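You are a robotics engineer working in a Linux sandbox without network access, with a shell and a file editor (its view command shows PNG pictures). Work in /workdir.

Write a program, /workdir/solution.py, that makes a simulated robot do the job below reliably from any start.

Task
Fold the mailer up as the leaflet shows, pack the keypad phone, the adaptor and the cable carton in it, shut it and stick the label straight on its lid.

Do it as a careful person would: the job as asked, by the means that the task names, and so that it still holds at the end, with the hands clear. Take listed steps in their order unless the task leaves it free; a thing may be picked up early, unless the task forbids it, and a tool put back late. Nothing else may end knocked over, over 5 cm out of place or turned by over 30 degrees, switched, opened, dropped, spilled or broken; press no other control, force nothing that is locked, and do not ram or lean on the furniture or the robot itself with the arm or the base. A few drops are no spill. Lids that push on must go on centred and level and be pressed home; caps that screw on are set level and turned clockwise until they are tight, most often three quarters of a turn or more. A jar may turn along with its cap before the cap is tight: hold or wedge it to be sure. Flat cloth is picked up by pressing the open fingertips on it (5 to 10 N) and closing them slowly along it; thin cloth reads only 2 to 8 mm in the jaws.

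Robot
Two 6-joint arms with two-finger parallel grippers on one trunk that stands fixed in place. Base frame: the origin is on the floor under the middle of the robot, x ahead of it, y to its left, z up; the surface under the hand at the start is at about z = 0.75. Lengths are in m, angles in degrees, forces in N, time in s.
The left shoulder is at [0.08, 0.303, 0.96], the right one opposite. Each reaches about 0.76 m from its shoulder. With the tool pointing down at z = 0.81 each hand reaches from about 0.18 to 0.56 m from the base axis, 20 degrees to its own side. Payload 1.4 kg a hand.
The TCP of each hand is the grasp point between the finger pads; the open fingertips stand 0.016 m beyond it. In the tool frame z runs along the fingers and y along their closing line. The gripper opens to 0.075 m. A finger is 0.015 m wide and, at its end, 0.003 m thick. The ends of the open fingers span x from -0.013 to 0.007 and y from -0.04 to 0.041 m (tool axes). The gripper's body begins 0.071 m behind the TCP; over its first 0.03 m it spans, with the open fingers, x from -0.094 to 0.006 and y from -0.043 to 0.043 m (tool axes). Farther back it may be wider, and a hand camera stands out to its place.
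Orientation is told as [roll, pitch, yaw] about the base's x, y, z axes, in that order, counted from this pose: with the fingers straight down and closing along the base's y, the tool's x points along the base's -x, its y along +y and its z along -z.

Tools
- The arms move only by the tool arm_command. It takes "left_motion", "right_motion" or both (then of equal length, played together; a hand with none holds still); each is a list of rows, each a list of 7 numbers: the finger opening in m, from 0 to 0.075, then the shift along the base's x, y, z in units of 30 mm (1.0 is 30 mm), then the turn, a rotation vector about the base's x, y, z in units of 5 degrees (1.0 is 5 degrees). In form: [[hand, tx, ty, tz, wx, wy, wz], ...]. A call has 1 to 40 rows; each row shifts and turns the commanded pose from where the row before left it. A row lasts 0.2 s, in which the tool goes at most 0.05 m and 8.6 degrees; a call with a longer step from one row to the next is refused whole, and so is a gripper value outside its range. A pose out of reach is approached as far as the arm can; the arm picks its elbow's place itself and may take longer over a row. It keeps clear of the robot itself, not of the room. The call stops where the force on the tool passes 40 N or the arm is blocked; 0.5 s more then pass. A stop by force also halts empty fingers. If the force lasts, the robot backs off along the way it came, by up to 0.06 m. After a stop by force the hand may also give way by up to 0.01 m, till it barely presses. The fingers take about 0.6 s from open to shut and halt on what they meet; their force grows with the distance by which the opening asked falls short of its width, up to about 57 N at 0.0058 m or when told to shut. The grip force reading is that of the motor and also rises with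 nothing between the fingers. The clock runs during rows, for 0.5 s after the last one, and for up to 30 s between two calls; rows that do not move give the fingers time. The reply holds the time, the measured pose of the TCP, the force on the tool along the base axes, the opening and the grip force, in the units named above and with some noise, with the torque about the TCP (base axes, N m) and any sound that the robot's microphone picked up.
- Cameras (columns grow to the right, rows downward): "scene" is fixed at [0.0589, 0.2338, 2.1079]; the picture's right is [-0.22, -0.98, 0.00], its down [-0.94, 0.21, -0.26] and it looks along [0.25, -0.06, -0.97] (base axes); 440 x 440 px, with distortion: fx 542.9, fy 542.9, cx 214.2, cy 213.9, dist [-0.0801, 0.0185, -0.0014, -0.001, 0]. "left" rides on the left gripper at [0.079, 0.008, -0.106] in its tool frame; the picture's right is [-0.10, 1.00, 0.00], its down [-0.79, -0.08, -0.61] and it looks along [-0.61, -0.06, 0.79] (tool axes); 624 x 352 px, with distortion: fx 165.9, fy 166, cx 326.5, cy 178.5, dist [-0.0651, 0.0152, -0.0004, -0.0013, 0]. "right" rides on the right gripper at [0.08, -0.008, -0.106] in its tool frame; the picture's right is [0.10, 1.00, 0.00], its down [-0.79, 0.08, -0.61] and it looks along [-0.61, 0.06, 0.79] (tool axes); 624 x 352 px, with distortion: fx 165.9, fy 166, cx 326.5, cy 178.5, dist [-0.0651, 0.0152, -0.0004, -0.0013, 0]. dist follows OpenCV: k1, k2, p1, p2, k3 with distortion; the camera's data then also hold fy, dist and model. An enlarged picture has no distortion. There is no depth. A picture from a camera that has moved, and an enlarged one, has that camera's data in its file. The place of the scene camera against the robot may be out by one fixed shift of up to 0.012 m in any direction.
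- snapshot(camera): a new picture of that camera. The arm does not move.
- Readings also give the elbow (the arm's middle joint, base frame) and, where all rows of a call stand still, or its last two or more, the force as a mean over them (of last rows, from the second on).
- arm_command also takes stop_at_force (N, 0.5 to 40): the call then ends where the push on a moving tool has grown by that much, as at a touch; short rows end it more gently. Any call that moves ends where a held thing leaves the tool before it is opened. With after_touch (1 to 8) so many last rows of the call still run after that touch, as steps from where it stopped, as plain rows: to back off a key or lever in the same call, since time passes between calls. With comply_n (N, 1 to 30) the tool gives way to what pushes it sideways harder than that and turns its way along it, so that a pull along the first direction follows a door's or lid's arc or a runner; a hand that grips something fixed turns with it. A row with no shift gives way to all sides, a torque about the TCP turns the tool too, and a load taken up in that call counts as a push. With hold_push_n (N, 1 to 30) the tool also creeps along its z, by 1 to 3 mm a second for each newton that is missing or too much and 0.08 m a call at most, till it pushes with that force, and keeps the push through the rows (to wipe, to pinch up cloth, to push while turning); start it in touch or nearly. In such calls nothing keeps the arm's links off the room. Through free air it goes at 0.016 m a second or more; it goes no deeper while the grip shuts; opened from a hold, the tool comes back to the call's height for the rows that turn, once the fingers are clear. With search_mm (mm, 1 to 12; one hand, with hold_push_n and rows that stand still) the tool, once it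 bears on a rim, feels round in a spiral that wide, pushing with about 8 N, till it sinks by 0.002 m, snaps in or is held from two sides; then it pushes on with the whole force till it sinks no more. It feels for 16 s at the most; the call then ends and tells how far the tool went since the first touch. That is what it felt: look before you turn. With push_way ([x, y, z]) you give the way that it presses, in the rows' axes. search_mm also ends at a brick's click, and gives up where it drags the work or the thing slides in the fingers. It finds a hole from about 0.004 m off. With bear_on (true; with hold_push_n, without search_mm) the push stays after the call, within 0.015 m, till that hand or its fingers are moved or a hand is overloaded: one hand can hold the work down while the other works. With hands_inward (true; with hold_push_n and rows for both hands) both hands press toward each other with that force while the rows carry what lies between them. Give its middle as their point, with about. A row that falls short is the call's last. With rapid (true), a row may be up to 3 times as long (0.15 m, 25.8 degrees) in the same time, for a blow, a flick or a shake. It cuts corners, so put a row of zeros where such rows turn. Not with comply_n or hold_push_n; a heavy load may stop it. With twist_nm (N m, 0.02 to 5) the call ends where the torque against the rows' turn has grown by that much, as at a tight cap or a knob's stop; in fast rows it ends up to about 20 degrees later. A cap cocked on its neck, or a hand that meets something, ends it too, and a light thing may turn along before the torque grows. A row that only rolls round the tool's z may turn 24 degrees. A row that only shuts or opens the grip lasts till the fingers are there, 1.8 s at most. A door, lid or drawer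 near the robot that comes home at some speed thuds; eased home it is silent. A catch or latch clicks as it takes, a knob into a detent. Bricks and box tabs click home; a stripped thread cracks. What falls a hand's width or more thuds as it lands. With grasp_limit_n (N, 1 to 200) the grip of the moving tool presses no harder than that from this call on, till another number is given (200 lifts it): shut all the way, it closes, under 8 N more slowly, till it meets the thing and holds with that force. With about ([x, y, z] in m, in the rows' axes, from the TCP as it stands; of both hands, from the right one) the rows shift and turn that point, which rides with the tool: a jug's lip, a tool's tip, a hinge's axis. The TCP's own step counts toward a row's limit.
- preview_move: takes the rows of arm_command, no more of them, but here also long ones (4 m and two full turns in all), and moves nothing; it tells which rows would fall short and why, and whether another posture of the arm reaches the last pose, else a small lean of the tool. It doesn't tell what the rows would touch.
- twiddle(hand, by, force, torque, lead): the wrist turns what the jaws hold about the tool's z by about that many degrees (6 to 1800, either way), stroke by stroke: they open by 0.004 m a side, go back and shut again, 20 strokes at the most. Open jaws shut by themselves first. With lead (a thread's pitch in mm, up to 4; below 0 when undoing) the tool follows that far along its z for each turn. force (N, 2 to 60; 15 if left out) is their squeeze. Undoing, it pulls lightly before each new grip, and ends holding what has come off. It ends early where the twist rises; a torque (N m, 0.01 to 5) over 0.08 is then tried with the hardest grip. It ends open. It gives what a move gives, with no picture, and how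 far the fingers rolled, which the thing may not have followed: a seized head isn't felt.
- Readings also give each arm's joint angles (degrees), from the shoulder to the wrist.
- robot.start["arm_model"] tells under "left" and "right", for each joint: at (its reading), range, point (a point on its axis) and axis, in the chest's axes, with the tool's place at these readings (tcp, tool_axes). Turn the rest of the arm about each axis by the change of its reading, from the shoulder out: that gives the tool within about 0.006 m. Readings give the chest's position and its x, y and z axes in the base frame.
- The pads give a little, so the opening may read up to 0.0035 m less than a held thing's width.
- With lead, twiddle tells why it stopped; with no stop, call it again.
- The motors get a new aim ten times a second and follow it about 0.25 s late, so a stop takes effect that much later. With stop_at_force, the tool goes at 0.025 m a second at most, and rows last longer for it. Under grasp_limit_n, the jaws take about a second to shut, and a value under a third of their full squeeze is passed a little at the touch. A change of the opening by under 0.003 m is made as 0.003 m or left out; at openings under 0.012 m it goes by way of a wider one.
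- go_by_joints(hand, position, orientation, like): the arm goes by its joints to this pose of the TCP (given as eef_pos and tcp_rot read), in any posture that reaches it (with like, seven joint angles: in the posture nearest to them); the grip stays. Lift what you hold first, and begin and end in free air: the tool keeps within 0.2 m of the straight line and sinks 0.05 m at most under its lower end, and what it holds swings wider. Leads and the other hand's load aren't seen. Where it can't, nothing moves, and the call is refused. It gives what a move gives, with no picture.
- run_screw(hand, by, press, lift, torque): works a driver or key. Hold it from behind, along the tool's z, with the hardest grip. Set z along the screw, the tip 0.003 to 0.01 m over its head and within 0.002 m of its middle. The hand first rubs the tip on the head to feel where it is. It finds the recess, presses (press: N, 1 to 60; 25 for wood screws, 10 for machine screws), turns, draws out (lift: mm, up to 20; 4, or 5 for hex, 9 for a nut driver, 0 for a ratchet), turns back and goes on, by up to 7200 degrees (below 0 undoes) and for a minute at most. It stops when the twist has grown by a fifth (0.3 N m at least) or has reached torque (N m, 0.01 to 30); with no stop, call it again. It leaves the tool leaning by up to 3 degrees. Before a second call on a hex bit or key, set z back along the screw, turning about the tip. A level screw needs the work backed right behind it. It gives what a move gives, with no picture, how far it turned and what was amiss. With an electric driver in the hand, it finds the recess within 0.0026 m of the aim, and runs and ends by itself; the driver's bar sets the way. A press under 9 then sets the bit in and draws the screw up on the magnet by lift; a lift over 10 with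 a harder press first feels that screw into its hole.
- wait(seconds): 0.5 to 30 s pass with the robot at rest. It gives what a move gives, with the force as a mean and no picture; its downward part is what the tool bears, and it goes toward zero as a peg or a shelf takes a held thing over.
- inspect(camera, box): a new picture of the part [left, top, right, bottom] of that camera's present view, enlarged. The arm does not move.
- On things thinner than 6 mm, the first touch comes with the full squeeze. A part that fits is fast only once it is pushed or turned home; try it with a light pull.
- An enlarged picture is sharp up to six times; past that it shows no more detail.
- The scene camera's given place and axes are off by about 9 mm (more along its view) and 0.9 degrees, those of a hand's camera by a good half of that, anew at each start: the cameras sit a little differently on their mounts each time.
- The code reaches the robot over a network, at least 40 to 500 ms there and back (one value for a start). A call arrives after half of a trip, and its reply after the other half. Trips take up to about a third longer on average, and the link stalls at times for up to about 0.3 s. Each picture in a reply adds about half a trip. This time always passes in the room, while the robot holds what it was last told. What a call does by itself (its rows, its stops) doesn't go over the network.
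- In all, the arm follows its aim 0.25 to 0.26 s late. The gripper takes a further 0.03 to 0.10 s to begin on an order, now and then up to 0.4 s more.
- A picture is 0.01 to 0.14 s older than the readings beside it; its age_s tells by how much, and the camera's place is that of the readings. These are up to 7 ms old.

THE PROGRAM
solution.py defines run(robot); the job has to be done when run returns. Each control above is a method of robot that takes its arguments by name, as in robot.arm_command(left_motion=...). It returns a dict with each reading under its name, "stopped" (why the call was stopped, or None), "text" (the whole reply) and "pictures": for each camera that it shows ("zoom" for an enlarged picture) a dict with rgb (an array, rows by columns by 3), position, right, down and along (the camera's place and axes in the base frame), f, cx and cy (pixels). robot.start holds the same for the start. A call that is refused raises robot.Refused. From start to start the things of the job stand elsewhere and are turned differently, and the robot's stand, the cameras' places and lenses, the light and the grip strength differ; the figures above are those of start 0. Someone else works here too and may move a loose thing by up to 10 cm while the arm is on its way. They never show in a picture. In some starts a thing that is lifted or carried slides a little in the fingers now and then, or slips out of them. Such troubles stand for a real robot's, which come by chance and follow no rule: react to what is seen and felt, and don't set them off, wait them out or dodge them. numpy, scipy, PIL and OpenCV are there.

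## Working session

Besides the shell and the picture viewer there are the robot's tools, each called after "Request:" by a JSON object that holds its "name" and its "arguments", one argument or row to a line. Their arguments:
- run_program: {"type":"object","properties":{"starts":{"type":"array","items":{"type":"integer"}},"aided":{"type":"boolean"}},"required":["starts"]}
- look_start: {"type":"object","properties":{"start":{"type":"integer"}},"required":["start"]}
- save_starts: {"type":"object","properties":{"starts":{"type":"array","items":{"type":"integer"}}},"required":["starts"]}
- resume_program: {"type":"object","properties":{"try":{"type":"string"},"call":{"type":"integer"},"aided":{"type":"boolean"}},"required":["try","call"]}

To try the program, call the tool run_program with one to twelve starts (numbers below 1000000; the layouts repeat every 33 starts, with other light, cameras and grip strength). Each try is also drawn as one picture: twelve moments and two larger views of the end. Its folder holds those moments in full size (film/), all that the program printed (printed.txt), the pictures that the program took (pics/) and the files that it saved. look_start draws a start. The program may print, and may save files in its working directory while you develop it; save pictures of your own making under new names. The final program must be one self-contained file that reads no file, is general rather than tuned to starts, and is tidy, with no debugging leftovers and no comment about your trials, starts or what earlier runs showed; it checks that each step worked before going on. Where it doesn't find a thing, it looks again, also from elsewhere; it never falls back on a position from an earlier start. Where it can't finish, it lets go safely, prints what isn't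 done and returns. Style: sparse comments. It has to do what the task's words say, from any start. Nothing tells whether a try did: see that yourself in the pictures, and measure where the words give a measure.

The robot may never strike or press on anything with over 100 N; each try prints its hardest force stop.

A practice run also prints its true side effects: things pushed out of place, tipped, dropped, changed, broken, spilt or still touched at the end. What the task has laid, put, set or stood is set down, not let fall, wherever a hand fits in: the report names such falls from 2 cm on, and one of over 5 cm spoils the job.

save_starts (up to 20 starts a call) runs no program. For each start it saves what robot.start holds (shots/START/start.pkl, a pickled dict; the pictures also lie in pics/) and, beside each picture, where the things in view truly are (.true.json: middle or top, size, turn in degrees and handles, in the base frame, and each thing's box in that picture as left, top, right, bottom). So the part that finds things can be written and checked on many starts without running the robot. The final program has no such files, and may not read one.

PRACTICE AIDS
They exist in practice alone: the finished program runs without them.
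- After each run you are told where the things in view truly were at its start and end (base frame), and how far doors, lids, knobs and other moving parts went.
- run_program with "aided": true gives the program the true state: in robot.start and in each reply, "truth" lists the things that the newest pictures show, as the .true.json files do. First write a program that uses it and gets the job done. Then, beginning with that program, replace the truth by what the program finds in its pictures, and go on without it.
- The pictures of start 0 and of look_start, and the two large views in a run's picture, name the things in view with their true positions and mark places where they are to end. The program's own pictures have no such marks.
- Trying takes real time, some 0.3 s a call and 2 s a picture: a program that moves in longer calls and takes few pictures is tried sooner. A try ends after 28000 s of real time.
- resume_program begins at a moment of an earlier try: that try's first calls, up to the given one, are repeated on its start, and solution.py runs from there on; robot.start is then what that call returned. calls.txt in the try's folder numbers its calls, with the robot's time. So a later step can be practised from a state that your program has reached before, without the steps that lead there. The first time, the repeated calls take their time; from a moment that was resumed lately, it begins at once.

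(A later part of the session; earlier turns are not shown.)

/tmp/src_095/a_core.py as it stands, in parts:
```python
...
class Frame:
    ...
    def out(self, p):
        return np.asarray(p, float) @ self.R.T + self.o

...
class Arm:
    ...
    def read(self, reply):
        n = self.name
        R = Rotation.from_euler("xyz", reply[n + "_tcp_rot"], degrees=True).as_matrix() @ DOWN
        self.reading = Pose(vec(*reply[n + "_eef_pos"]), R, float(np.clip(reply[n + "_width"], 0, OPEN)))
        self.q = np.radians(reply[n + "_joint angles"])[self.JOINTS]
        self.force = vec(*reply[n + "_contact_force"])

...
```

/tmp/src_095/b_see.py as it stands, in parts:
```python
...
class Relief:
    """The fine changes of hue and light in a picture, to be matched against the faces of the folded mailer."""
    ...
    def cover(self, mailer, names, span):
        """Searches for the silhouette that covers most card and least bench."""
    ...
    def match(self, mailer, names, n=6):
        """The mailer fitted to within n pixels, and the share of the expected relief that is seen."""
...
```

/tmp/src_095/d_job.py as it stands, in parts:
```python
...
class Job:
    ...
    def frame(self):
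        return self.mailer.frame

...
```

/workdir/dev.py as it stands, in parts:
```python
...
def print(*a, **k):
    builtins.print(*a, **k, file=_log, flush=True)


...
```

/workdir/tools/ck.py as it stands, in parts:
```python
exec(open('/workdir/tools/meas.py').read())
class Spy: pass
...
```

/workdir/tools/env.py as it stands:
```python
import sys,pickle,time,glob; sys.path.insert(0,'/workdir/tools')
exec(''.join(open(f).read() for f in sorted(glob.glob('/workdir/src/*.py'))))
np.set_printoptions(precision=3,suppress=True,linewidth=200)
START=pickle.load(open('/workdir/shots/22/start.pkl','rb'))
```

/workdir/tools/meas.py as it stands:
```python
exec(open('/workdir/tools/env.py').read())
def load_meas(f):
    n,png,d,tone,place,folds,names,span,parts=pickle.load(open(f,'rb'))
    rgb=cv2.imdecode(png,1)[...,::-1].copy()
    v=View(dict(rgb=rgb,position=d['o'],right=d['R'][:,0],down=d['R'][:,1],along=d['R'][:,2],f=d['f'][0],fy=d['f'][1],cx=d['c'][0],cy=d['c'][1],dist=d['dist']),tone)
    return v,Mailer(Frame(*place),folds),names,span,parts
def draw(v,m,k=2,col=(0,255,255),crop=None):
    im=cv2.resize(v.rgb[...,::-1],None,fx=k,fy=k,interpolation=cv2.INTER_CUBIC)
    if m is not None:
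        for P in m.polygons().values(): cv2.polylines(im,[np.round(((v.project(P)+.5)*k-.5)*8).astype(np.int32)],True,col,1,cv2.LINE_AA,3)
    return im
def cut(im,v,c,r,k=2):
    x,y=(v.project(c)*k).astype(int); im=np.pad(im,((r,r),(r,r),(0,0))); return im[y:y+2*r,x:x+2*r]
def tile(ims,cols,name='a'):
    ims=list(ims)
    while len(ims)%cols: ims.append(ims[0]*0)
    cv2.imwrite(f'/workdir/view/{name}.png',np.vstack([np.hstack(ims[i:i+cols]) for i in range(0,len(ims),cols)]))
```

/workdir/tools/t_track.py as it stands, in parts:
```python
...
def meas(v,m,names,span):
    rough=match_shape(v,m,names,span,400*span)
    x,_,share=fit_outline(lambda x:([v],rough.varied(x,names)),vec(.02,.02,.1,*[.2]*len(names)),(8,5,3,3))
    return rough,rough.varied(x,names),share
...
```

```bash
cd /workdir && cat > /tmp/v124.py <<'E'
exec(open('/workdir/tools/meas.py').read())
ims=[]
for n in (459,466,504,505,542,543):
    v,m,names,span,parts=load_meas(f'/workdir/runs/095_start124/meas_{n}.pkl')
    ims.append(cut(draw(v,None),v,m.frame.out((0.02,0,0.05)),210))
tile(ims,3)
E
python /tmp/v124.py; cat src/a_core.py
```

```text
"""Folds a roll-end mailer, packs three things in it, shuts it and labels it.

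Lengths are in metres and angles in degrees. The mailer's frame has its origin on the bench under
the middle of the floor panel, u towards the lid, v to the left and z up.
"""
import copy
import functools
import itertools
import re

import cv2
import numpy as np
from scipy.ndimage import distance_transform_edt
from scipy.optimize import least_squares
from scipy.sparse import csr_matrix
from scipy.sparse.csgraph import dijkstra
from scipy.spatial import cKDTree
from scipy.spatial.transform import Rotation

BENCH = 0.75
HANDS = ("left", "right")
SIDE = {"left": 1, "right": -1}
OTHER = {"left": "right", "right": "left"}
DOWN = np.diag([-1.0, 1.0, -1.0])
OPEN = 0.075
TIP = 0.016


class Trouble(Exception):
    """A step could not be finished."""


def vec(*a):
    return np.array(a, float)


UP = vec(0, 0, 1)


def unit(a):
    return a / np.linalg.norm(a)


def cross(a, b):
    return vec(a[1] * b[2] - a[2] * b[1], a[2] * b[0] - a[0] * b[2], a[0] * b[1] - a[1] * b[0])


def expm(w):
    return cv2.Rodrigues(np.asarray(w, float))[0]


def logm(R):
    return Rotation.from_matrix(R).as_rotvec()


def rx(a):
    return expm((np.radians(a), 0, 0))


def ry(a):
    return expm((0, np.radians(a), 0))


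def rz(a):
    return expm((0, 0, np.radians(a)))


def sin(a):
    return np.sin(np.radians(a))


def cos(a):
    return np.cos(np.radians(a))


def wrap(a, period=360):
    return (a + period / 2) % period - period / 2


def ramp(a, low, high):
    return np.clip((a - low) / (high - low), 0, 1).astype(np.float32)


class Pose:
    """A place and orientation of the TCP, the finger opening, and the force and moment that the hand exerts."""

    def __init__(self, p, R, w, load=(0,) * 6):
        self.p, self.R, self.w, self.load = p, R, w, vec(*load)

    def point(self, x=0.0, y=0.0, z=TIP):
        return self.p + self.R @ vec(x, y, z)

    def shifted(self, d):
        return Pose(self.p + d, self.R, self.w, self.load)

    def opened(self, w):
        return Pose(self.p, self.R, w, self.load)

    def eased(self, share=0.0):
        return Pose(self.p, self.R, self.w, share * self.load)

    def pushing(self, force, point=(0, 0, TIP)):
        return Pose(self.p, self.R, self.w, self.load + np.r_[force, cross(self.R @ vec(*point), force)])

    def towards(self, other, s):
        turn = expm(s * logm(other.R @ self.R.T))
        return Pose(self.p + s * (other.p - self.p), turn @ self.R, self.w + s * (other.w - self.w),
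                    self.load + s * (other.load - self.load))


class Frame:
    """A place and heading on the bench."""

    def __init__(self, x, y, yaw):
        self.o, self.yaw, self.R = vec(x, y, BENCH), yaw, rz(yaw)

    @property
    def place(self):
        return vec(*self.o[:2], self.yaw)

    def near(self, other, distance, turn):
        return np.linalg.norm(self.o - other.o) < distance and abs(wrap(self.yaw - other.yaw)) < turn

    def out(self, p):
        return np.asarray(p, float) @ self.R.T + self.o

    def into(self, p):
        return (np.asarray(p, float) - self.o) @ self.R

    def pose(self, p, turn, w, point=(0, 0, TIP), push=(0, 0, 0)):
        """The pose, turned so from pointing down, that puts this point of the tool at p."""
        R = self.R @ turn @ DOWN
        return Pose(self.out(p) - R @ vec(*point), R, w).pushing(self.R @ push, point)

    def swung(self, pose, pivot, turn):
        pivot, turn = self.out(pivot), self.R @ turn @ self.R.T
        return Pose(pivot + turn @ (pose.p - pivot), turn @ pose.R, pose.w, pose.load)


class Arm:
    """Kinematics of one arm, and a linear model of how far it truly lies from its readings."""

    JOINTS = [0, 1, 3, 4, 5, 6]
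    # joint zeros, sag, shift and tilt of the mount, link lengths, then the camera's shift and turn
    MEAN = vec(*[0] * 6, 0.0005, 0.002, 0.007, 0.008, *[0] * 13)
    SPREAD = vec(*[0.012] * 3, *[0.04] * 3, 0.001, 0.002, 0.005, 0.01, *[0.004] * 3, 0.004, 0.004,
                 0.002, 0.002, *[0.004] * 3, *[0.006] * 3)
    STIFFNESS = vec(68, 68, 68, 11, 11, 10)
    FRICTION = np.radians([0.17, 0.72, 0.52, 0.42, 0.33, 0.33])
    DROOP = np.radians([0, 0, -0.28, 0.12, 0, 0])
    REVERSAL = np.radians([0.1, 0.15, 0.15, 0.3, 0.3, 0.3])
    # the corners of the hand, and the edge of the robot's deck (x, z) that the arm keeps them from
    HULL = np.array([(0.094, 0, -0.124)] + [(x, s * y, z) for s in (1, -1) for x, y, z in (
        (0.004, 0.055, -0.06), (-0.098, 0.052, -0.06), (0.002, 0.042, -0.022), (-0.05, 0.012, -0.142), (-0.025, 0.015, -0.195))])
    DECK = vec(0.154, 0.864)

    def __init__(self, name, start):
        model = start["arm_model"][name]
        chest = vec(*start["chest position"])
        self.name = name
        self.zero = np.radians(model["at"])[self.JOINTS]
        self.limits = np.radians(model["range"])[self.JOINTS] + (0.04, -0.04)
        self.limits[2, 0] = 0.6
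        self.points = np.array(model["point"])[self.JOINTS] + chest
        self.axes = np.array([unit(vec(*model["axis"][j])) for j in self.JOINTS])
        self.tcp = vec(*model["tcp"]) + chest
        self.tool = Rotation.from_matrix(np.array(model["tool_axes"]).T).as_matrix()
        self.errors = self.MEAN.copy()
        self.read(start)
        self.restart(self.reading.w)

    def restart(self, w):
        """Takes the measured pose for the commanded one, as the robot does after a stop."""
        self.command, self.aim = self.reading.opened(w), self.actual.opened(w)
        self.wanted, self.heading, self.bias = self.q, np.zeros(6), np.zeros(3)

    def read(self, reply):
        n = self.name
        R = Rotation.from_euler("xyz", reply[n + "_tcp_rot"], degrees=True).as_matrix() @ DOWN
        self.reading = Pose(vec(*reply[n + "_eef_pos"]), R, float(np.clip(reply[n + "_width"], 0, OPEN)))
        self.q = np.radians(reply[n + "_joint angles"])[self.JOINTS]
        self.force = vec(*reply[n + "_contact_force"])

    def forward(self, q):
        R, t, axes, points = np.eye(3), np.zeros(3), [], []
        for axis, point, angle in zip(self.axes, self.points, q - self.zero):
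            axes.append(R @ axis)
            points.append(R @ point + t)
            turn = expm(axis * angle)
            t = t + R @ (point - turn @ point)
            R = R @ turn
        p, axes, points = R @ self.tcp + t, np.array(axes), np.array(points)
        return p, R @ self.tool, np.vstack([np.cross(axes, p - points).T, axes.T]), points

    def inverse(self, pose, q, weight=0.2):
        """Joint angles for a pose, and how far they miss it; out of reach, the place goes before the turn."""
        low, high = self.limits.T
        for _ in range(30):
            p, R, J, _ = self.forward(q)
            e = np.r_[pose.p - p, weight * logm(pose.R @ R.T)]
            if np.linalg.norm(e) < 2e-4:
                break
            J[3:] *= weight
            for _ in range(2):
                step = J.T @ np.linalg.solve(J @ J.T + 1e-5 * np.eye(6), e)
                J[:, (q <= low) & (step < 0) | (q >= high) & (step > 0)] = 0
            q = np.clip(q + step / max(1.0, abs(step).max() / 0.4), low, high)
            if abs(step).max() < 1e-3:
                break
        miss = np.linalg.norm(e)
        return (self.inverse(pose, q, 0.03)[0] if miss > 0.002 and weight > 0.1 else q), miss

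    def error_terms(self, q):
        """The TCP's shift and turn for one unit of each of the arm's own errors."""
        p, R, J, pts = self.forward(q)
        masses = [(pts[1:3].mean(0), 1.2, 1), (pts[2:4].mean(0), 1.0, 2), (pts[3], 0.8, 3),
                  (p + R @ vec(-0.04, 0, -0.1), 0.7, 5)]
        load = [sum(cross(c - pts[j], (0, 0, -9.8 * m)) @ J[3:, j] for c, m, last in masses if last >= j)
                for j in range(1, 5)]
        shifts = [np.r_[d, 0, 0, 0] for d in np.eye(3)]
        tilts = [np.r_[cross(a, p - pts[0]), a] for a in np.eye(3)[:2]]
        links = [np.r_[unit(pts[j + 1] - pts[j]), 0, 0, 0] for j in (1, 2)]
        return np.column_stack([J, J[:, 1:5] * load, *shifts, *tilts, *links])

    def corrected(self, pose, q, sign=1):
        e = sign * self.error_terms(q) @ self.errors[:-6]
        return Pose(pose.p + e[:3], expm(e[3:]) @ pose.R, pose.w)

    @property
    def actual(self):
        return self.corrected(self.reading, self.q)

    def links(self, q):
        """Points along the middle of the forearm and the wrist."""
        _, _, J, pts = self.forward(q)
        ends = ((pts[2], pts[3]), (pts[3], pts[4]), (pts[3] - 0.02 * J[3:, 3], pts[3] + 0.02 * J[3:, 3]), (pts[4], pts[4] + 0.04 * J[3:, 4]))
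        return np.concatenate([np.linspace(a, b, 12) for a, b in ends])

    def deck_gap(self, pose):
        corners = (self.HULL @ pose.R.T + pose.p)[:, ::2]
        return np.linalg.norm(np.maximum(corners - self.DECK, 0), axis=1).min() - 0.017

    def reaches(self, *poses, gap=0.008):
        q = self.q
        for pose in poses:
            q, miss = self.inverse(pose, q)
            if miss > 0.002 or self.deck_gap(self.corrected(pose, q, -1)) < gap:
                return False
        return True

    @property
    def lag(self):
        return self.aim.point() - self.actual.point()

    def lean_in(self, most, axes=(1, 1, 1)):
        """Adds the push that makes up for the lag, up to so many newtons in the soft directions."""
        _, R, J, _ = self.forward(self.q)
        J = J[:3] + np.cross(J[3:].T, TIP * R[:, 2]).T
        give, ways = np.linalg.eigh(J / self.STIFFNESS @ J.T)
        most = np.maximum(most, 0.004 / give)
        self.bias = ways @ np.clip(self.bias @ ways + 0.75 * (self.lag * axes @ ways) / give, -most, most)

    def rows(self, way):
        """Command rows that lead the soft joints by their friction and by the push that is wanted."""
        q, rows = self.q, []
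        for k, pose in enumerate(way):
            q, _ = self.inverse(pose, q)
            q, _ = self.inverse(self.corrected(pose, q, -1), q)
            wanted = q + self.forward(q)[2].T @ pose.pushing(self.bias).load / self.STIFFNESS
            self.heading = np.clip(self.heading + (wanted - self.wanted) / self.REVERSAL, -1, 1)
            self.wanted = wanted
            p, R = self.forward(wanted + self.FRICTION * self.heading + self.DROOP)[:2]
            while True:
                shift, turn = p - self.command.p, logm(R @ self.command.R.T)
                s = 1 / max(1.0, np.linalg.norm(shift) / 0.049, np.linalg.norm(turn) / np.radians(8.5))
                w = float(np.clip(pose.w, 0, OPEN))
                rows.append([w, *(s * shift / 0.03).tolist(), *(s * np.degrees(turn) / 5).tolist()])
                self.command = Pose(self.command.p + s * shift, expm(s * turn) @ self.command.R, w)
                if s == 1 or k < len(way) - 1:
                    break
        self.aim = way[-1]
        return rows

    def take_back(self, rows, short, aim):
        """Of these rows only the first was played, and it fell short by so much."""
        steps = np.array(rows)[:, 1:] * np.repeat((0.03, np.radians(5)), 3)
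        steps[0] *= min(1, short / max(np.linalg.norm(steps[0, :3]), 1e-6))
        for step in steps[::-1]:
            self.command = Pose(self.command.p - step[:3], expm(-step[3:]) @ self.command.R, aim.w)
        self.aim = aim

    def rejoin(self):
        """In free air, corrects the record of the commanded pose by how far the arm lies from its aim."""
        actual = self.actual
        self.command = Pose(self.command.p + actual.p - self.aim.p, actual.R @ self.aim.R.T @ self.command.R, self.command.w)


class Rig:
    """Moves the two arms along paths that are given in true coordinates."""

    def __init__(self, robot):
        self.robot = robot
        self.arm = {h: Arm(h, robot.start) for h in HANDS}
        self.reply = robot.start
        self.clicks = 0

    def call(self, **arguments):
        self.reply = self.robot.arm_command(**arguments)
        for arm in self.arm.values():
            arm.read(self.reply)
        self.clicks += self.reply["text"].count("click")
        return self.reply["stopped"]

    def previews(self, hand, poses):
        """Whether the robot itself finds these poses in reach, one after the other."""
        arm, rows = self.arm[hand], []
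        q, last = arm.q, arm.command
        for pose in poses:
            q, _ = arm.inverse(pose, q)
            pose = arm.corrected(pose, q, -1)
            rows.append([float(pose.w), *((pose.p - last.p) / 0.03).tolist(), *(np.degrees(logm(pose.R @ last.R.T)) / 5).tolist()])
            last = pose
        return "fall short" not in self.robot.preview_move(**{hand + "_motion": rows})["text"]

    def move(self, step=0.02, turn=6.0, rest=0, options=None, resumes=2, **paths):
        """Goes through the poses given for each hand; says whether it got to the end."""
        paths = {h: list(p) if isinstance(p, (list, tuple)) else [p] for h, p in paths.items()}
        ways = {h: [self.arm[h].aim] for h in paths}
        for k in range(max(map(len, paths.values()))):
            legs = {h: (ways[h][-1], p[min(k, len(p) - 1)]) for h, p in paths.items()}
            n = int(np.ceil(max(max(np.linalg.norm(b.p - a.p) / step, abs(b.w - a.w) / max(step, 0.006),
                                    np.degrees(np.linalg.norm(logm(b.R @ a.R.T))) / turn,
                                    np.linalg.norm(b.load - a.load) / 6, 1)
                                for a, b in legs.values()) - 1e-6))
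            for h, (a, b) in legs.items():
                ways[h] += [a.towards(b, (i + 1) / n) for i in range(n)]
        rows = {h: self.arm[h].rows(way[1:] + way[-1:] * rest) for h, way in ways.items()}
        length = max(map(len, rows.values()))
        rows = {h: r + [[r[-1][0], 0, 0, 0, 0, 0, 0]] * (length - len(r)) for h, r in rows.items()}
        for i in range(0, length, 40):
            stopped = self.call(**{h + "_motion": r[i:i + 40] for h, r in rows.items()}, **options or {})
            if stopped:
                told = re.search(r"row (\d+) \((left|right) hand", stopped)
                row, culprit = (i + int(told[1]), told[2]) if told else (i + 1, None)
                remaining = {h: way[min(row, len(way) - 1):] for h, way in ways.items()}
                self.recover(remaining, culprit, resumes)
                harmless = "left the tool" in stopped or told and culprit not in ways
                return bool(harmless and resumes) and self.move(step, turn, 0, options, resumes - 1, **remaining)
            short = re.search(r"(left|right) hand out of reach.*?row (\d+).*?(?:short by ([\d.]+) m|$)", self.reply["text"], re.M)
            if short:
                row = i + int(short[2])
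                for h, way in ways.items():
                    missed = h == short[1]
                    self.arm[h].take_back(rows[h][row - 1:], missed * float(short[3] or 0), way[min(row, len(way) - 1) - missed])
                return False
        return True

    def recover(self, remaining, culprit, again):
        """A stop takes the push off both hands: one that was holding the work takes it up again."""
        holds = {h: (arm.aim.eased(0.8 if h == culprit else 1), arm.bias) for h, arm in self.arm.items() if h not in remaining}
        for h, arm in self.arm.items():
            arm.restart(remaining[h][0].w if h in remaining else arm.aim.w)
        for h, (aim, bias) in holds.items() if again else ():
            self.arm[h].bias = bias
            self.move(0.01, resumes=0, **{h: [aim.eased(), aim]})

    def follow(self, hand, poses, step=0.01, most=4.0, within=0.002, gate=1.0):
        """Goes through the poses, making up for light loads as they show; says whether it got there."""
        arm = self.arm[hand]
        for pose in poses:
            for _ in range(4):
                if not self.move(step, **{hand: pose}):
                    return False
                lag = np.linalg.norm(arm.lag)
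                if pose is poses[-1] and lag < within:
                    return True
                arm.lean_in(most)
                if pose is not poses[-1] and lag < gate:
                    break
        return lag < 3 * within

    def relax(self, hand):
        self.arm[hand].bias = np.zeros(3)

    def nudge(self, hand, shift, step=0.01):
        return self.move(step, **{hand: self.arm[hand].aim.shifted(vec(*shift))})
```

View /workdir/view/a.png

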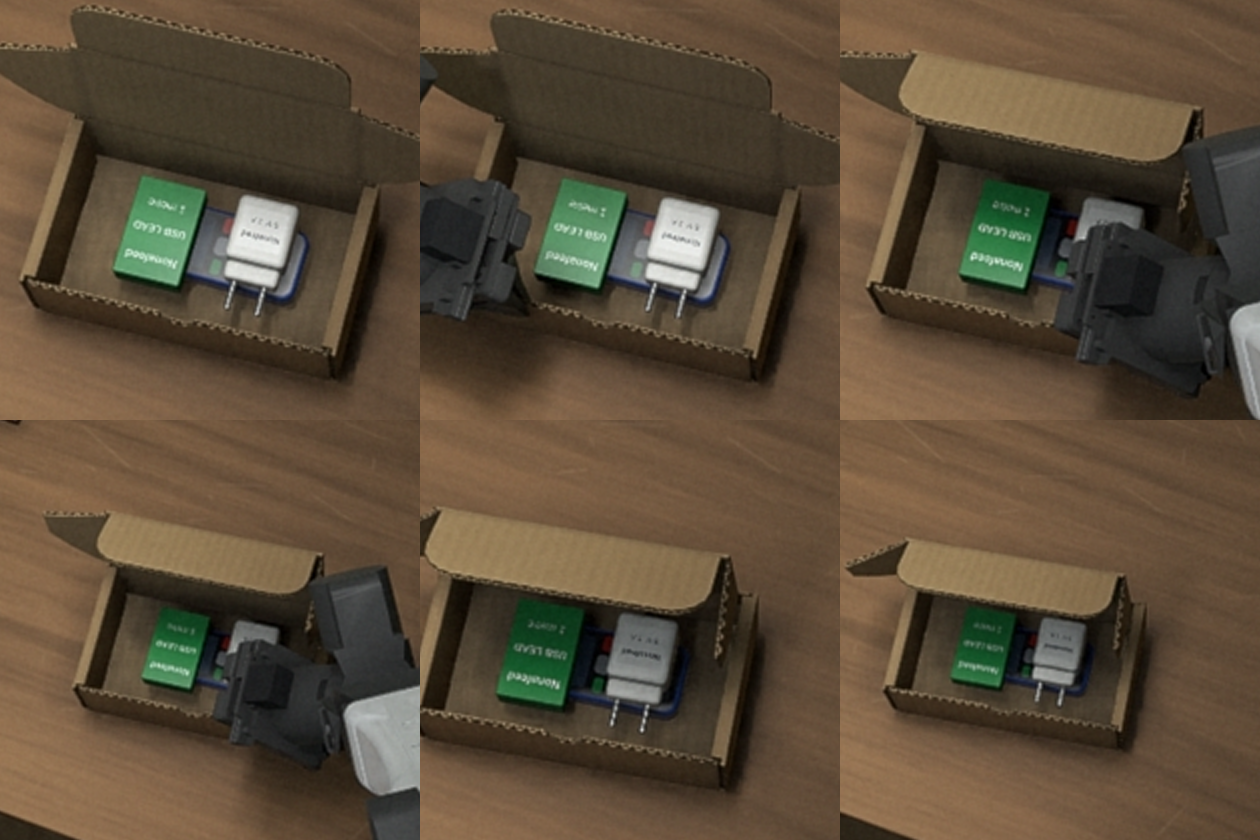

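```bash
cd /workdir && cat tools/t_percept.py | head -80; cat dev.py; cat src/c_eyes.py
```

```text
exec(open('/workdir/tools/env.py').read())
import json,os
def truth(s):
    d=json.load(open(f'/workdir/shots/{s}/pics/000_scene.true.json')); d=d if isinstance(d,list) else next(v for v in d.values() if isinstance(v,list) and isinstance(v[0],dict))
    return {t['name']:t for t in d}
def scene(s):
    p=pickle.load(open(f'/workdir/shots/{s}/start.pkl','rb'))['pictures']['scene']; return View(p,View(p).tone())
ALL=sorted(map(int,os.listdir('/workdir/shots')))
def pic(f): return json.load(open(f[:-4]+'.json'))|{'rgb':cv2.imread(f)[...,::-1].copy()}
def parked_views(pat='0[789]*'):
    seen=set()
    for d in sorted(glob.glob('/workdir/runs/'+pat)):
        s=int(d.split('start')[1]); fs=sorted(glob.glob(d+'/pics/*_scene.png'))
        if s in seen or len(fs)<2 or int(d.split('/')[-1][:3])<79 or int(os.path.basename(fs[1])[:3])>40: continue
        seen.add(s); yield s,View(pic(fs[1]),View(pic(fs[0])).tone()),truth(s%33)


# ---------------- development only ----------------
import base64, pickle, zlib, traceback
import time, builtins
np.set_printoptions(precision=3, suppress=True, linewidth=200)
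_log = open('log.txt', 'w')


def print(*a, **k):
    builtins.print(*a, **k, file=_log, flush=True)


Top = Job
while Top.__subclasses__(): Top = Top.__subclasses__()[0]


def freeze(o):
    if isinstance(o, Job): return ('@', 'Job', freeze(vars(o) | {'relief': None}))
    if isinstance(o, Spy): return ('@spy',)
    if isinstance(o, dict): return {k: freeze(v) for k, v in o.items() if k not in ('pictures', 'truth', 'text')}
    if isinstance(o, list): return [freeze(v) for v in o]
    if type(o).__name__ in ('Rig', 'Arm', 'Pose', 'Frame', 'Eyes', 'View', 'Mailer', 'Job', 'Thing', 'Room', 'Map'):
        d = {k: v for k, v in vars(o).items() if not (type(o).__name__ == 'Eyes' and k == 'rig') and k not in ('log', 'hue')}
        if 'relief' in d: d['relief'] = None
        if 'rgb' in d: d['rgb'] = None
        if type(o).__name__ == 'Map': d = {k: d[k] for k in ('x', 'y', 'cell')}
        return ('@', type(o).__name__, freeze(d))
    return o


def thaw(o, spy):
    if isinstance(o, tuple) and len(o) and isinstance(o[0], str) and o[0] == '@spy': return spy
    if isinstance(o, tuple) and len(o) and isinstance(o[0], str) and o[0] == '@':
        x = object.__new__(Top if o[1] == "Job" else globals()[o[1]]); vars(x).update(thaw(o[2], spy))
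        if o[1] == 'Pose' and 'push' in vars(x): x.load = np.r_[x.push, cross(TIP * x.R[:, 2], x.push)]
        return x
    if isinstance(o, dict): return {k: thaw(v, spy) for k, v in o.items()}
    if isinstance(o, list): return [thaw(v, spy) for v in o]
    return o


class Spy:
    def __init__(s, robot):
        s.r = robot; s.start = robot.start; s.Refused = robot.Refused; s.n = 0; s.parts = {}; s.seen = []; s.note(robot.start)
        s.job = None; s.fmax = 0

    def note(s, r):
        s.clock = r.get('clock') or getattr(s, 'clock', 0)
        for t in r.get('truth') or []: s.parts[t['name']] = t
        if r.get('truth'): s.seen = [t['name'] for t in r['truth']]

    def __getattr__(s, name):
        f = getattr(s.r, name)

        def call(**k):
            r = f(**k); s.n += 1; s.note(r)
            if r['stopped']: print('  [%d] STOP' % s.n, r['stopped'][:200], r.get('left_contact_force'), r.get('right_contact_force'))
            for l in r['text'].split('\n'):
                if name == 'arm_command' and l.strip() and not l.startswith(('clock', 'left_', 'right_', 'chest', 'left joints', 'right joints', 'stops so far', 'stopped in')): print('  [%d] >>' % s.n, l[:220])
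            return r
        return call


SPY = None
ONLY = []


def ckpt(name):
    pickle.dump((SPY.n, freeze(SPY.job), SPY.parts), open('ck_%s.pkl' % name, 'wb')); print('== ckpt', name, 'call', SPY.n)


def say(tag='', *hands):
    s, j = SPY, SPY.job
    f = j.mailer.frame; out = '%d %s' % (s.n, tag)
    for h in hands:
        a = j.rig.arm[h]
        out += ' %s%s F%s w%.0f' % (h[0].upper(), np.round(f.into(a.actual.point()) * 1000).astype(int), np.round(a.force @ f.R).astype(int), a.reading.w * 1000) + (' g%.0f' % j.rig.reply[h + '_grasp_force'] if j.rig.reply[h + '_grasp_force'] > 2 and a.reading.w > .001 else '')
    if 'mailer' in s.parts:
        m = s.parts['mailer']
        out += ' m%s %.0f' % (np.round(f.into(m['centre']) * 1000).astype(int), wrap(m['yaw'] + 90 - f.yaw)) + (' t%.0f' % m['tilt'] if m['tilt'] else '')
        out += ' ' + ' '.join('%s=%.0f' % (''.join(x[0] for x in n.split()[1:]) + ('g' if 'wing' in n else ''), s.parts[n]['now']) for n in sorted(s.seen) if 'now' in s.parts[n] and abs(s.parts[n]['now']) > 1.4 and (not ONLY or any(o in n for o in ONLY)))
    print(out.replace('[ ', '[').replace('[ ', '[').replace('   ', ' ').replace('  ', ' '))


def zoom(c=(0, 0, 0.03), r=0.17):
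    return SPY.job.eyes.overview(SPY.job.mailer.frame.out(c), r)


def begin(robot):
    global SPY
    SPY = Spy(robot)
    if STATE:
        SPY.n, frozen, parts = pickle.loads(zlib.decompress(base64.b64decode(STATE)))
        SPY.parts = parts | SPY.parts
        SPY.job = thaw(frozen, SPY); SPY.job.eyes.rig = SPY.job.rig; SPY.job.arm = SPY.job.rig.arm
        if not hasattr(SPY.job.eyes, 'tones'): SPY.job.eyes.tones = {c: View(p).tone() for c, p in robot.start['pictures'].items()}
    else:
        SPY.job = Top(SPY)
    return SPY.job


def cheat(gauge=(0.010, -0.002)):
    m = SPY.parts['mailer']; j = SPY.job
    j.mailer = Mailer(Frame(m['centre'][0] - gauge[0], m['centre'][1] - gauge[1], wrap(m['yaw'] + 90)), j.mailer.folds)


import sys
QUIET = [False]
_move = Rig.move


def _logged(self, *a, **k):
    ok = _move(self, *a, **k)
    f = sys._getframe(1)
    while f.f_code.co_name in ('nudge', '<lambda>', 'go', '<genexpr>'): f = f.f_back
    if not QUIET[0] and f.f_code.co_name not in ('park', 'calibrate'):
        say('%s+%d' % (f.f_code.co_name[:9], f.f_lineno - f.f_code.co_firstlineno), *[h for h in HANDS if h in k])
    return ok


Rig.move = _logged


_track = Job.track


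def _tracked(self, *a, **k):
    r = _track(self, *a, **k); f = self.frame
    print('   track', np.round(f.o[:2] * 1000), '%.1f' % f.yaw, {n: round(self.mailer.folds[n]) for n in a}, r); say('seen')
    return r


Job.track = _tracked


def watch(cls, name, show=None):
    f = getattr(cls, name)

    def g(self, *a, **k):
        r = f(self, *a, **k)
        print('   .%s' % name, *(show(self, r, *a) if show else [r])); return r
    setattr(cls, name, g)


def true_of(name, frame=None):
    t = SPY.parts.get(name)
    if not t: return '-'
    m = SPY.parts['mailer']; f = SPY.job.frame
    if frame == 'box':
        F = Frame(*m['centre'][:2], m['yaw'] + 90); return '%s %.0f t%.0f' % (np.round(F.into(t['centre']) * 1000).astype(int), wrap(t['yaw'] + 90 - F.yaw), t['tilt'])
    return '%s %.0f t%.0f' % (np.round(frame.into(t['centre']) * 1000).astype(int), wrap(t['yaw'] + 90 - frame.yaw, 180), t['tilt'])


def P3(f): return '(%.3f %.3f %.0f)' % tuple(f.place if isinstance(f, Frame) else f)


watch(Job, 'find_blank', lambda j, r: [P3(j.frame), true_of('mailer', j.frame)])
watch(Job, 'calibrate', lambda j, r, *a: [np.round(r, 1), P3(j.frame), true_of('mailer', j.frame)])
watch(Job, 'measure', lambda j, r, *a: ['%.2f' % r[0], P3(r[1].frame), 'err', true_of('mailer', r[1].frame), {n: round(float(r[1].folds[n]), 1) for n in ('back', 'lid', *a[0])}, [SPY.parts.get('mailer %s' % n, {}).get('now') for n in ('back wall', 'lid', 'front wall')]])
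watch(Job, 'see_folds', lambda j, r, *a: ['%s %d/%.0f' % (n, j.mailer.folds[n], now(n.replace('wing', 'lid wing').replace('tuck', 'tuck flap'))) for n in a])
watch(Thing, 'in_place')
watch(Rig, 'previews')
_cover = Relief.cover
MEAS = []


def dump(view, mailer, names, span, kind='meas'):
    d = {k: v for k, v in vars(view).items() if k not in ('log', 'hue', 'rgb')}
    pickle.dump((SPY.n, cv2.imencode('.png', view.rgb[..., ::-1])[1], d, SPY.job.eyes.tones['scene'], mailer.frame.place, dict(mailer.folds), names, span, dict(SPY.parts)),
                open('%s_%03d.pkl' % (kind, SPY.n), 'wb'))


def _covered(relief, mailer, names, span):
    if SPY.n not in MEAS: MEAS.append(SPY.n); dump(relief.view, SPY.job.mailer, names, span)
    return _cover(relief, mailer, names, span)


Relief.cover = _covered


_fit_label = fit_label


def fit_label(view, frame, z, spread, reaches):
    if z == LID: dump(view, Mailer(frame), (), 0, 'lab')
    r = _fit_label(view, frame, z, spread, reaches); print('   .fit_label', P3(r[0]), '%.4f %.2f' % r[1:]); return r


watch(Room, 'plan', lambda j, r, *a: ['%.1f' % r[0], *map(P3, r[1].values()), [t.name for t in r[3]], 'edge %.3f' % j.edge])
watch(Thing, 'search', lambda t, r, *a: [t.name, a[3], '%.2f' % r[0], P3(r[1]), true_of(t.name, r[1])])
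watch(Packer, 'pick', lambda j, r, t, *a: [r, t.name, a, 'w%.0f' % (1000 * j.arm['left'].reading.w)])
watch(Packer, 'set_down', lambda j, r, t, *a: [r, t.name, true_of(t.name, 'box')])
for _n in ('scoop_front', 'raise_side', 'roll_side', 'carry', 'travel', 'draw'): watch(Worker, _n)
watch(Packer, 'pack', lambda j, r, t: [t.name, true_of(t.name, 'box')])
watch(Folder, 'pry_front', lambda j, r, u: [r, u])
watch(Job, 'see_front', lambda j, r: [r, now('front wall')])
watch(Folder, 'front_stands', lambda j, r, h: [r, now('front wall'), j.ear_shift])
watch(Arm, 'rejoin', lambda a, r: [a.name])
_park = Job.park
PARKED = []


def _parked(self, *hands):
    away = [h for h in hands if np.linalg.norm(self.arm[h].aim.p - PARK[h]) > 0.002]
    _park(self, *hands)
    if away: print('   ~park', *('%s%s' % (h[0], np.round(self.arm[h].lag * 1000).astype(int)) for h in away))


Job.park = _parked
watch(Labeller, 'find_label', lambda j, r: [P3(j.label), true_of('label', j.label)])
watch(Labeller, 'pinch_label', lambda j, r: [r, P3(j.label), true_of('label', j.label), j.squeeze('right'), j.arm['right'].reading.w])
watch(Labeller, 'peel_label', lambda j, r, z: [r, true_of('label', j.label), j.squeeze('right')])
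watch(Labeller, 'see_label', lambda j, r, z: [r and (np.round(j.frame.into(r.o) * 1000), '%.1f' % wrap(r.yaw - j.frame.yaw)), true_of('label', 'box')])
watch(Labeller, 'press_label', lambda j, r, *z: [true_of('label', 'box')])


def now(n): return SPY.parts.get('mailer ' + n, {}).get('now', np.nan)


FAILED = {
    'fold_ends': lambda: now('back wall') < 60 or now('front wall') < 25,
    'fold_left_ears': lambda: min(now('left back ear'), now('left front ear')) < 80,
    'fold_right_ears': lambda: min(now('right back ear'), now('right front ear')) < 80,
    'fold_left_side': lambda: now('left outer wall') < 85,
    'fold_right_side': lambda: now('right outer wall') < 85,
    'shut': lambda: now('lid') < 70,
}


def steps(robot, first=None, last=None):
    j = begin(robot)
    if STATE and j.room and j.mailer.folds['back']: j.track()
    t0 = time.time(); names = [s.__name__ for s in j.steps()]; res = 'all steps'
    for step in j.steps()[names.index(first) if first else 0:names.index(last) + 1 if last else None]:
        try: step()
        except Exception:
            print('#### FAIL', step.__name__, traceback.format_exc()[-700:]); res = 'exception in ' + step.__name__; break
        print('####', step.__name__, 'call', SPY.n, 't=%.0f' % SPY.clock, 'real %.0f' % (time.time() - t0)); say('####'); ckpt(step.__name__)
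        if FAILED.get(step.__name__, bool)(): print('#### ABORT', step.__name__); res = 'bad after ' + step.__name__; break
    builtins.print(res)
    if res != 'all steps':
        try: j.stand_clear()
        except Exception: print('#### extra', traceback.format_exc()[-500:])
    return j


def about(view_pivot, pivot, axes):
    """The shifts and turns about one pivot that unit moves along and about these axes make at another."""
    return np.block([[axes, np.cross(axes.T, view_pivot - pivot).T], [np.zeros((3, 3)), axes]])


class Eyes:
    """The three cameras, with what has been learnt of their errors and those of the arms."""

    SCENE_SPREAD = vec(0.008, 0.008, 0.012, 0.015, 0.015, 0.015)
    FINGER_TIPS = np.array([(0.006, -0.039, TIP), (0.006, 0.039, TIP)])

    def __init__(self, rig):
        self.rig = rig
        self.scene_error = np.zeros(6)
        self.scene = View(rig.robot.start["pictures"]["scene"])
        self.tones = {camera: View(picture).tone() for camera, picture in rig.robot.start["pictures"].items()}

    def take(self, camera, box=None):
        """A picture as the robot gives it, with the state of the arm that carries the camera."""
        if box is None:
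            picture = self.rig.robot.snapshot(camera=camera)["pictures"][camera]
        else:
            picture = self.rig.robot.inspect(camera=camera, box=[int(b) for b in box])["pictures"]["zoom"]
        view, arm = View(picture, self.tones[camera]), self.rig.arm.get(camera)
        return camera, view, arm and arm.reading, arm and arm.error_terms(arm.q)

    def placed(self, shot):
        camera, view, tool, terms = shot
        if camera == "scene":
            return view.moved(self.scene_error, view.o)
        errors = self.rig.arm[camera].errors
        mount = np.r_[tool.R @ errors[-6:-3], tool.R @ errors[-3:]]
        return view.moved(mount, view.o).moved(terms @ errors[:-6], tool.p)

    def look(self, camera, box=None):
        return self.placed(self.take(camera, box))

    def scene_box(self, centre, radius):
        view = self.scene.moved(self.scene_error, self.scene.o)
        half = min(radius * view.f[0] / ((centre - view.o) @ view.R[:, 2]), view.size.min() / 2 - 1)
        middle = np.clip(view.project(centre), half, view.size - 1 - half)
        return [*(middle - half), *(middle + half)]

    def overview(self, centre, radius):
        return self.look("scene", self.scene_box(centre, radius))

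    def finger_tips(self, shots):
        """The pixels of the two open fingertips: the peaks of what stays dark in all these pictures."""
        _, view, tool, _ = shots[0]
        light, found = np.max([shot[1].rgb[..., 0] for shot in shots], 0).astype(float), []
        expected = view.project(tool.p + self.FINGER_TIPS @ tool.R.T)
        mm = np.linalg.norm(expected[0] - expected[1]) / 78
        for x, y in expected:
            left, top = int(x - 14 * mm), int(y - 14 * mm)
            patch = cv2.GaussianBlur(light[top:int(y + 22 * mm), left:int(x + 14 * mm)], (0, 0), 0.8)
            dark = patch < 0.55 * np.median(patch[:int(6 * mm)])
            count, labels, stats, _ = cv2.connectedComponentsWithStats(dark.astype(np.uint8))
            if count < 2:
                return None
            ys, xs = np.nonzero(labels == 1 + stats[1:, cv2.CC_STAT_AREA].argmax())
            found.append((left + xs[ys < ys.min() + mm].mean(), top + ys.min() - 0.5))
        shift = np.array(found) - expected
        return np.array(found) if (abs(shift[0] - shift[1]) < (7 * mm, 2.5 * mm)).all() else None

    def calibrate(self, shots, tips, mailer):
        """Fits the errors of arms and cameras, and the blank's place, to pictures of the flat blank."""
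        n = len(Arm.MEAN)
        part = {"left": slice(0, n), "right": slice(n, 2 * n), "scene": slice(2 * n, 2 * n + 6)}
        spread = np.r_[Arm.SPREAD, Arm.SPREAD, self.SCENE_SPREAD, 0.1, 0.1, 0.5]
        mean = np.r_[Arm.MEAN, Arm.MEAN, np.zeros(9)]
        sightings = [self.first_sight(shot, mailer) for shot in shots]
        for _ in range(3):
            now = np.r_[self.rig.arm["left"].errors, self.rig.arm["right"].errors, self.scene_error, 0, 0, 0]
            blocks = []
            for shot, (seen, pivot, covariance) in ((a, b) for a, b in zip(shots, sightings) if b):
                camera, view, tool, terms = shot
                placed, frame, A = self.placed(shot), mailer.frame, np.zeros((6, len(now)))
                turn = frame.R @ seen.R @ placed.R.T
                y = np.r_[frame.out(seen.o) - pivot - turn @ (placed.o - pivot), logm(turn)]
                A[:, -3:] = -about(pivot, frame.o, np.eye(3))[:, [0, 1, 5]]
                if camera == "scene":
                    A[:, part[camera]] = about(pivot, placed.o, np.eye(3))
                else:
                    A[:, part[camera]] = np.c_[terms, about(pivot, placed.o, tool.R)]
                root = np.linalg.inv(np.linalg.cholesky(covariance + np.diag([0.0008] * 3 + [0.003] * 3) ** 2))
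                blocks.append((root @ A, root @ y))
            for shot, px in tips:
                camera, view, tool, _ = shot
                errors, A = self.rig.arm[camera].errors[-6:], np.zeros((4, len(now)))

                def shown(e):
                    mounted = view.moved(np.r_[tool.R @ e[:3], tool.R @ e[3:]], view.o)
                    return mounted.project(tool.p + self.FINGER_TIPS @ tool.R.T).ravel() / (0.003 * view.f[0])

                A[:, part[camera].stop - 6:part[camera].stop] = np.transpose(
                    [(shown(errors + d) - shown(errors)) / 1e-5 for d in 1e-5 * np.eye(6)])
                blocks.append((A, px.ravel() / (0.003 * view.f[0]) - shown(errors)))
            weights = np.ones(len(blocks))
            for _ in range(4):
                step = np.linalg.lstsq(np.vstack([np.diag(1 / spread)] + [w * A for w, (A, _) in zip(weights, blocks)]),
                                       np.concatenate([(mean - now) / spread] + [w * y for w, (_, y) in zip(weights, blocks)]),
                                       rcond=None)[0]
                misfit = np.array([np.mean((A @ step - y) ** 2) for A, y in blocks])
                weights = 1 / np.sqrt(1 + misfit / 4)
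            for hand in HANDS:
                self.rig.arm[hand].errors = (now + step)[part[hand]]
            self.scene_error = (now + step)[part["scene"]]
            mailer = mailer.varied(step[-3:])
        return mailer, misfit

    def first_sight(self, shot, mailer):
        """The camera's pose in the blank's frame, as this picture alone gives it."""
        camera, _, tool, _ = shot
        view = self.placed(shot)
        pivot = mailer.frame.o if camera == "scene" else tool.p
        score, near = search_blank(view, mailer.frame)
        x, covariance, share = fit_outline(lambda x: ([view.moved(x, pivot)], near),
                                           vec(0.02, 0.02, 0.02, 0.1, 0.1, 0.1), (16, 12, 8, 5, 3, 3))
        if share < 0.3:
            return None
        seen = view.moved(x, pivot)
        seen.o, seen.R = near.frame.into(seen.o), near.frame.R.T @ seen.R
        return seen, pivot, covariance
```

```bash
cd /workdir && cat > /tmp/v124.py <<'E'
exec(open('/workdir/tools/meas.py').read())
ims=[]
for n in (459,504,542):
    v,m,names,span,parts=load_meas(f'/workdir/runs/095_start124/meas_{n}.pkl')
    r=Relief(v,0.2)
    c=r.cover(m,names,span)
    a,sa=r.match(m,('lid',)); b,sb=r.match(c,('lid',))
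    print(n,m.frame.place,'cover',c.frame.place,'direct',a.frame.place,sa,'via',b.frame.place,sb)
    ims.append(cut(draw(v,a),v,m.frame.out((0.02,0,0.05)),210))
    g=cv2.cvtColor(((r.card+1)*127).astype(np.uint8),cv2.COLOR_GRAY2BGR); v.rgb=g
    ims.append(cut(draw(v,c),v,m.frame.out((0.02,0,0.05)),210))
tile(ims[::2]+ims[1::2],3)
E
python /tmp/v124.py
```

```text
459 [0.398 0.06  5.3  ] cover [0.401 0.061 5.3  ] direct [0.399 0.06  6.   ] 0.2634106 via [0.399 0.06  6.   ] 0.2634106
504 [0.402 0.063 7.6  ] cover [0.411 0.039 7.6  ] direct [0.404 0.06  8.2  ] 0.33927387 via [0.403 0.037 5.7  ] 0.19696063
542 [0.403 0.038 6.6  ] cover [0.375 0.059 8.2  ] direct [0.401 0.038 9.5  ] 0.06704252 via [0.368 0.057 8.6  ] 0.16114767
```

View /workdir/view/a.png

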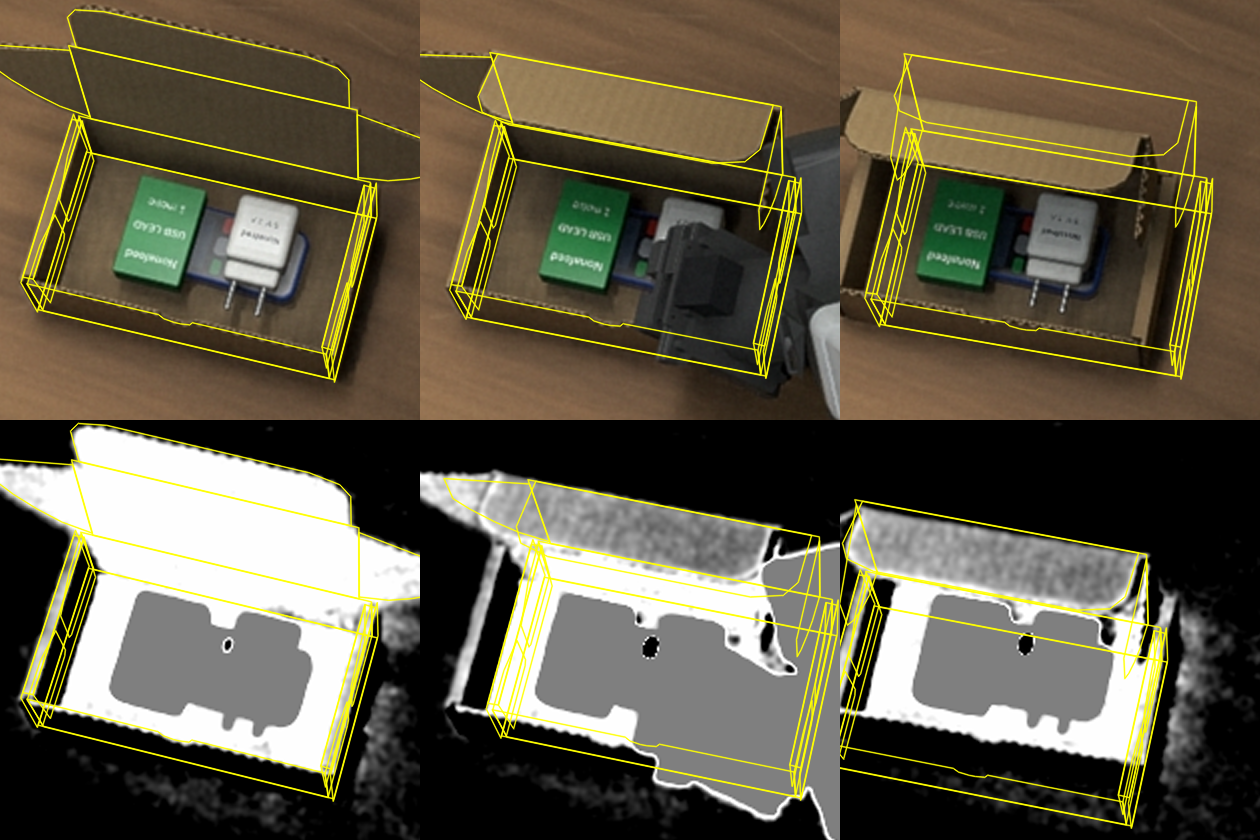

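```bash
cd /workdir && cat > /tmp/v123.py <<'E'
exec(open('/workdir/tools/meas.py').read())
ims=[]
for n in (157,174,177):
    v,m,names,span,parts=load_meas(f'/workdir/runs/095_start123/meas_{n}.pkl')
    ims.append(cv2.resize(draw(v,None),(620,620)))
tile(ims,3)
E
python /tmp/v123.py; grep -h "raise_bac+10" -B1 runs/09[0-5]_start*/log.txt | grep "raise_bac+10" | sed -E 's/.* (m\[.*\] -?[0-9]+).*(bw=[0-9]+).*/\1 \2/' | tr '\n' ';'; grep -c "raise_bac+3" runs/09[4-5]_start*/log.txt | tr '\n' ' '
```

```text
m[3 -4 2] -1 bw=83;m[0 -8 2] -0 bw=82;m[-1 -6 2] -1 bw=83;m[-4 -7 2] -1 bw=84;m[-1 -1 2] -0 bw=84;m[5 -10 2] -1 bw=83;m[5 -8 2] -0 bw=82;m[0 1 2] 0 bw=83;m[9 -30 2] -8 bw=22;m[10 -16 2] -8 bw=36;m[7 -11 2] -2 bw=82;m[11 -1 2] 0 bw=82;m[-3 -5 2] -0 bw=84;m[3 -2 2] -0 bw=84;m[2 -1 2] -0 bw=84;m[4 -5 2] -1 bw=85;m[10 -4 2] -1 bw=83;m[3 1 2] 0 bw=84;m[2 4 2] 1 bw=84;m[4 -8 2] -2 bw=82;m[12 2 2] 1 bw=84;m[2 -2 2] 0 bw=84;m[12 4 2] 1 bw=82;m[0 -2 2] 0 bw=84;m[4 3 2] 1 bw=85;m[10 0 2] 1 bw=82;m[9 1 2] -0 bw=83;m[-64 -21 2] 21 bw=61;m[4 -9 2] -1 bw=134;m[-2 4 2] 0 bw=84;m[-26 4 2] 5 bw=73;m[3 7 2] 1 bw=84;m[-8 0 2] 1 bw=83;m[2 -2 2] -1 bw=83;m[7 -9 2] -2 bw=83;m[-2 -4 2] 1 bw=85;m[3 -9 2] -1 bw=85;runs/094_start10/log.txt:1 runs/094_start13/log.txt:1 runs/094_start17/log.txt:0 runs/094_start2/log.txt:1 runs/094_start22/log.txt:1 runs/094_start26/log.txt:1 runs/094_start3/log.txt:1 runs/094_start4/log.txt:1 runs/094_start5/log.txt:1 runs/094_start6/log.txt:1 runs/094_start7/log.txt:1 runs/094_start8/log.txt:1 runs/095_start115/log.txt:1 runs/095_start117/log.txt:1 runs/095_start122/log.txt:1 runs/095_start123/log.txt:2 runs/095_start124/log.txt:1 runs/095_start126/log.txt:1 runs/095_start128/log.txt:1 runs/095_start129/log.txt:1 runs/095_start130/log.txt:1 runs/095_start17/log.txt:1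 runs/095_start2/log.txt:1 runs/095_start4/log.txt:1 
```

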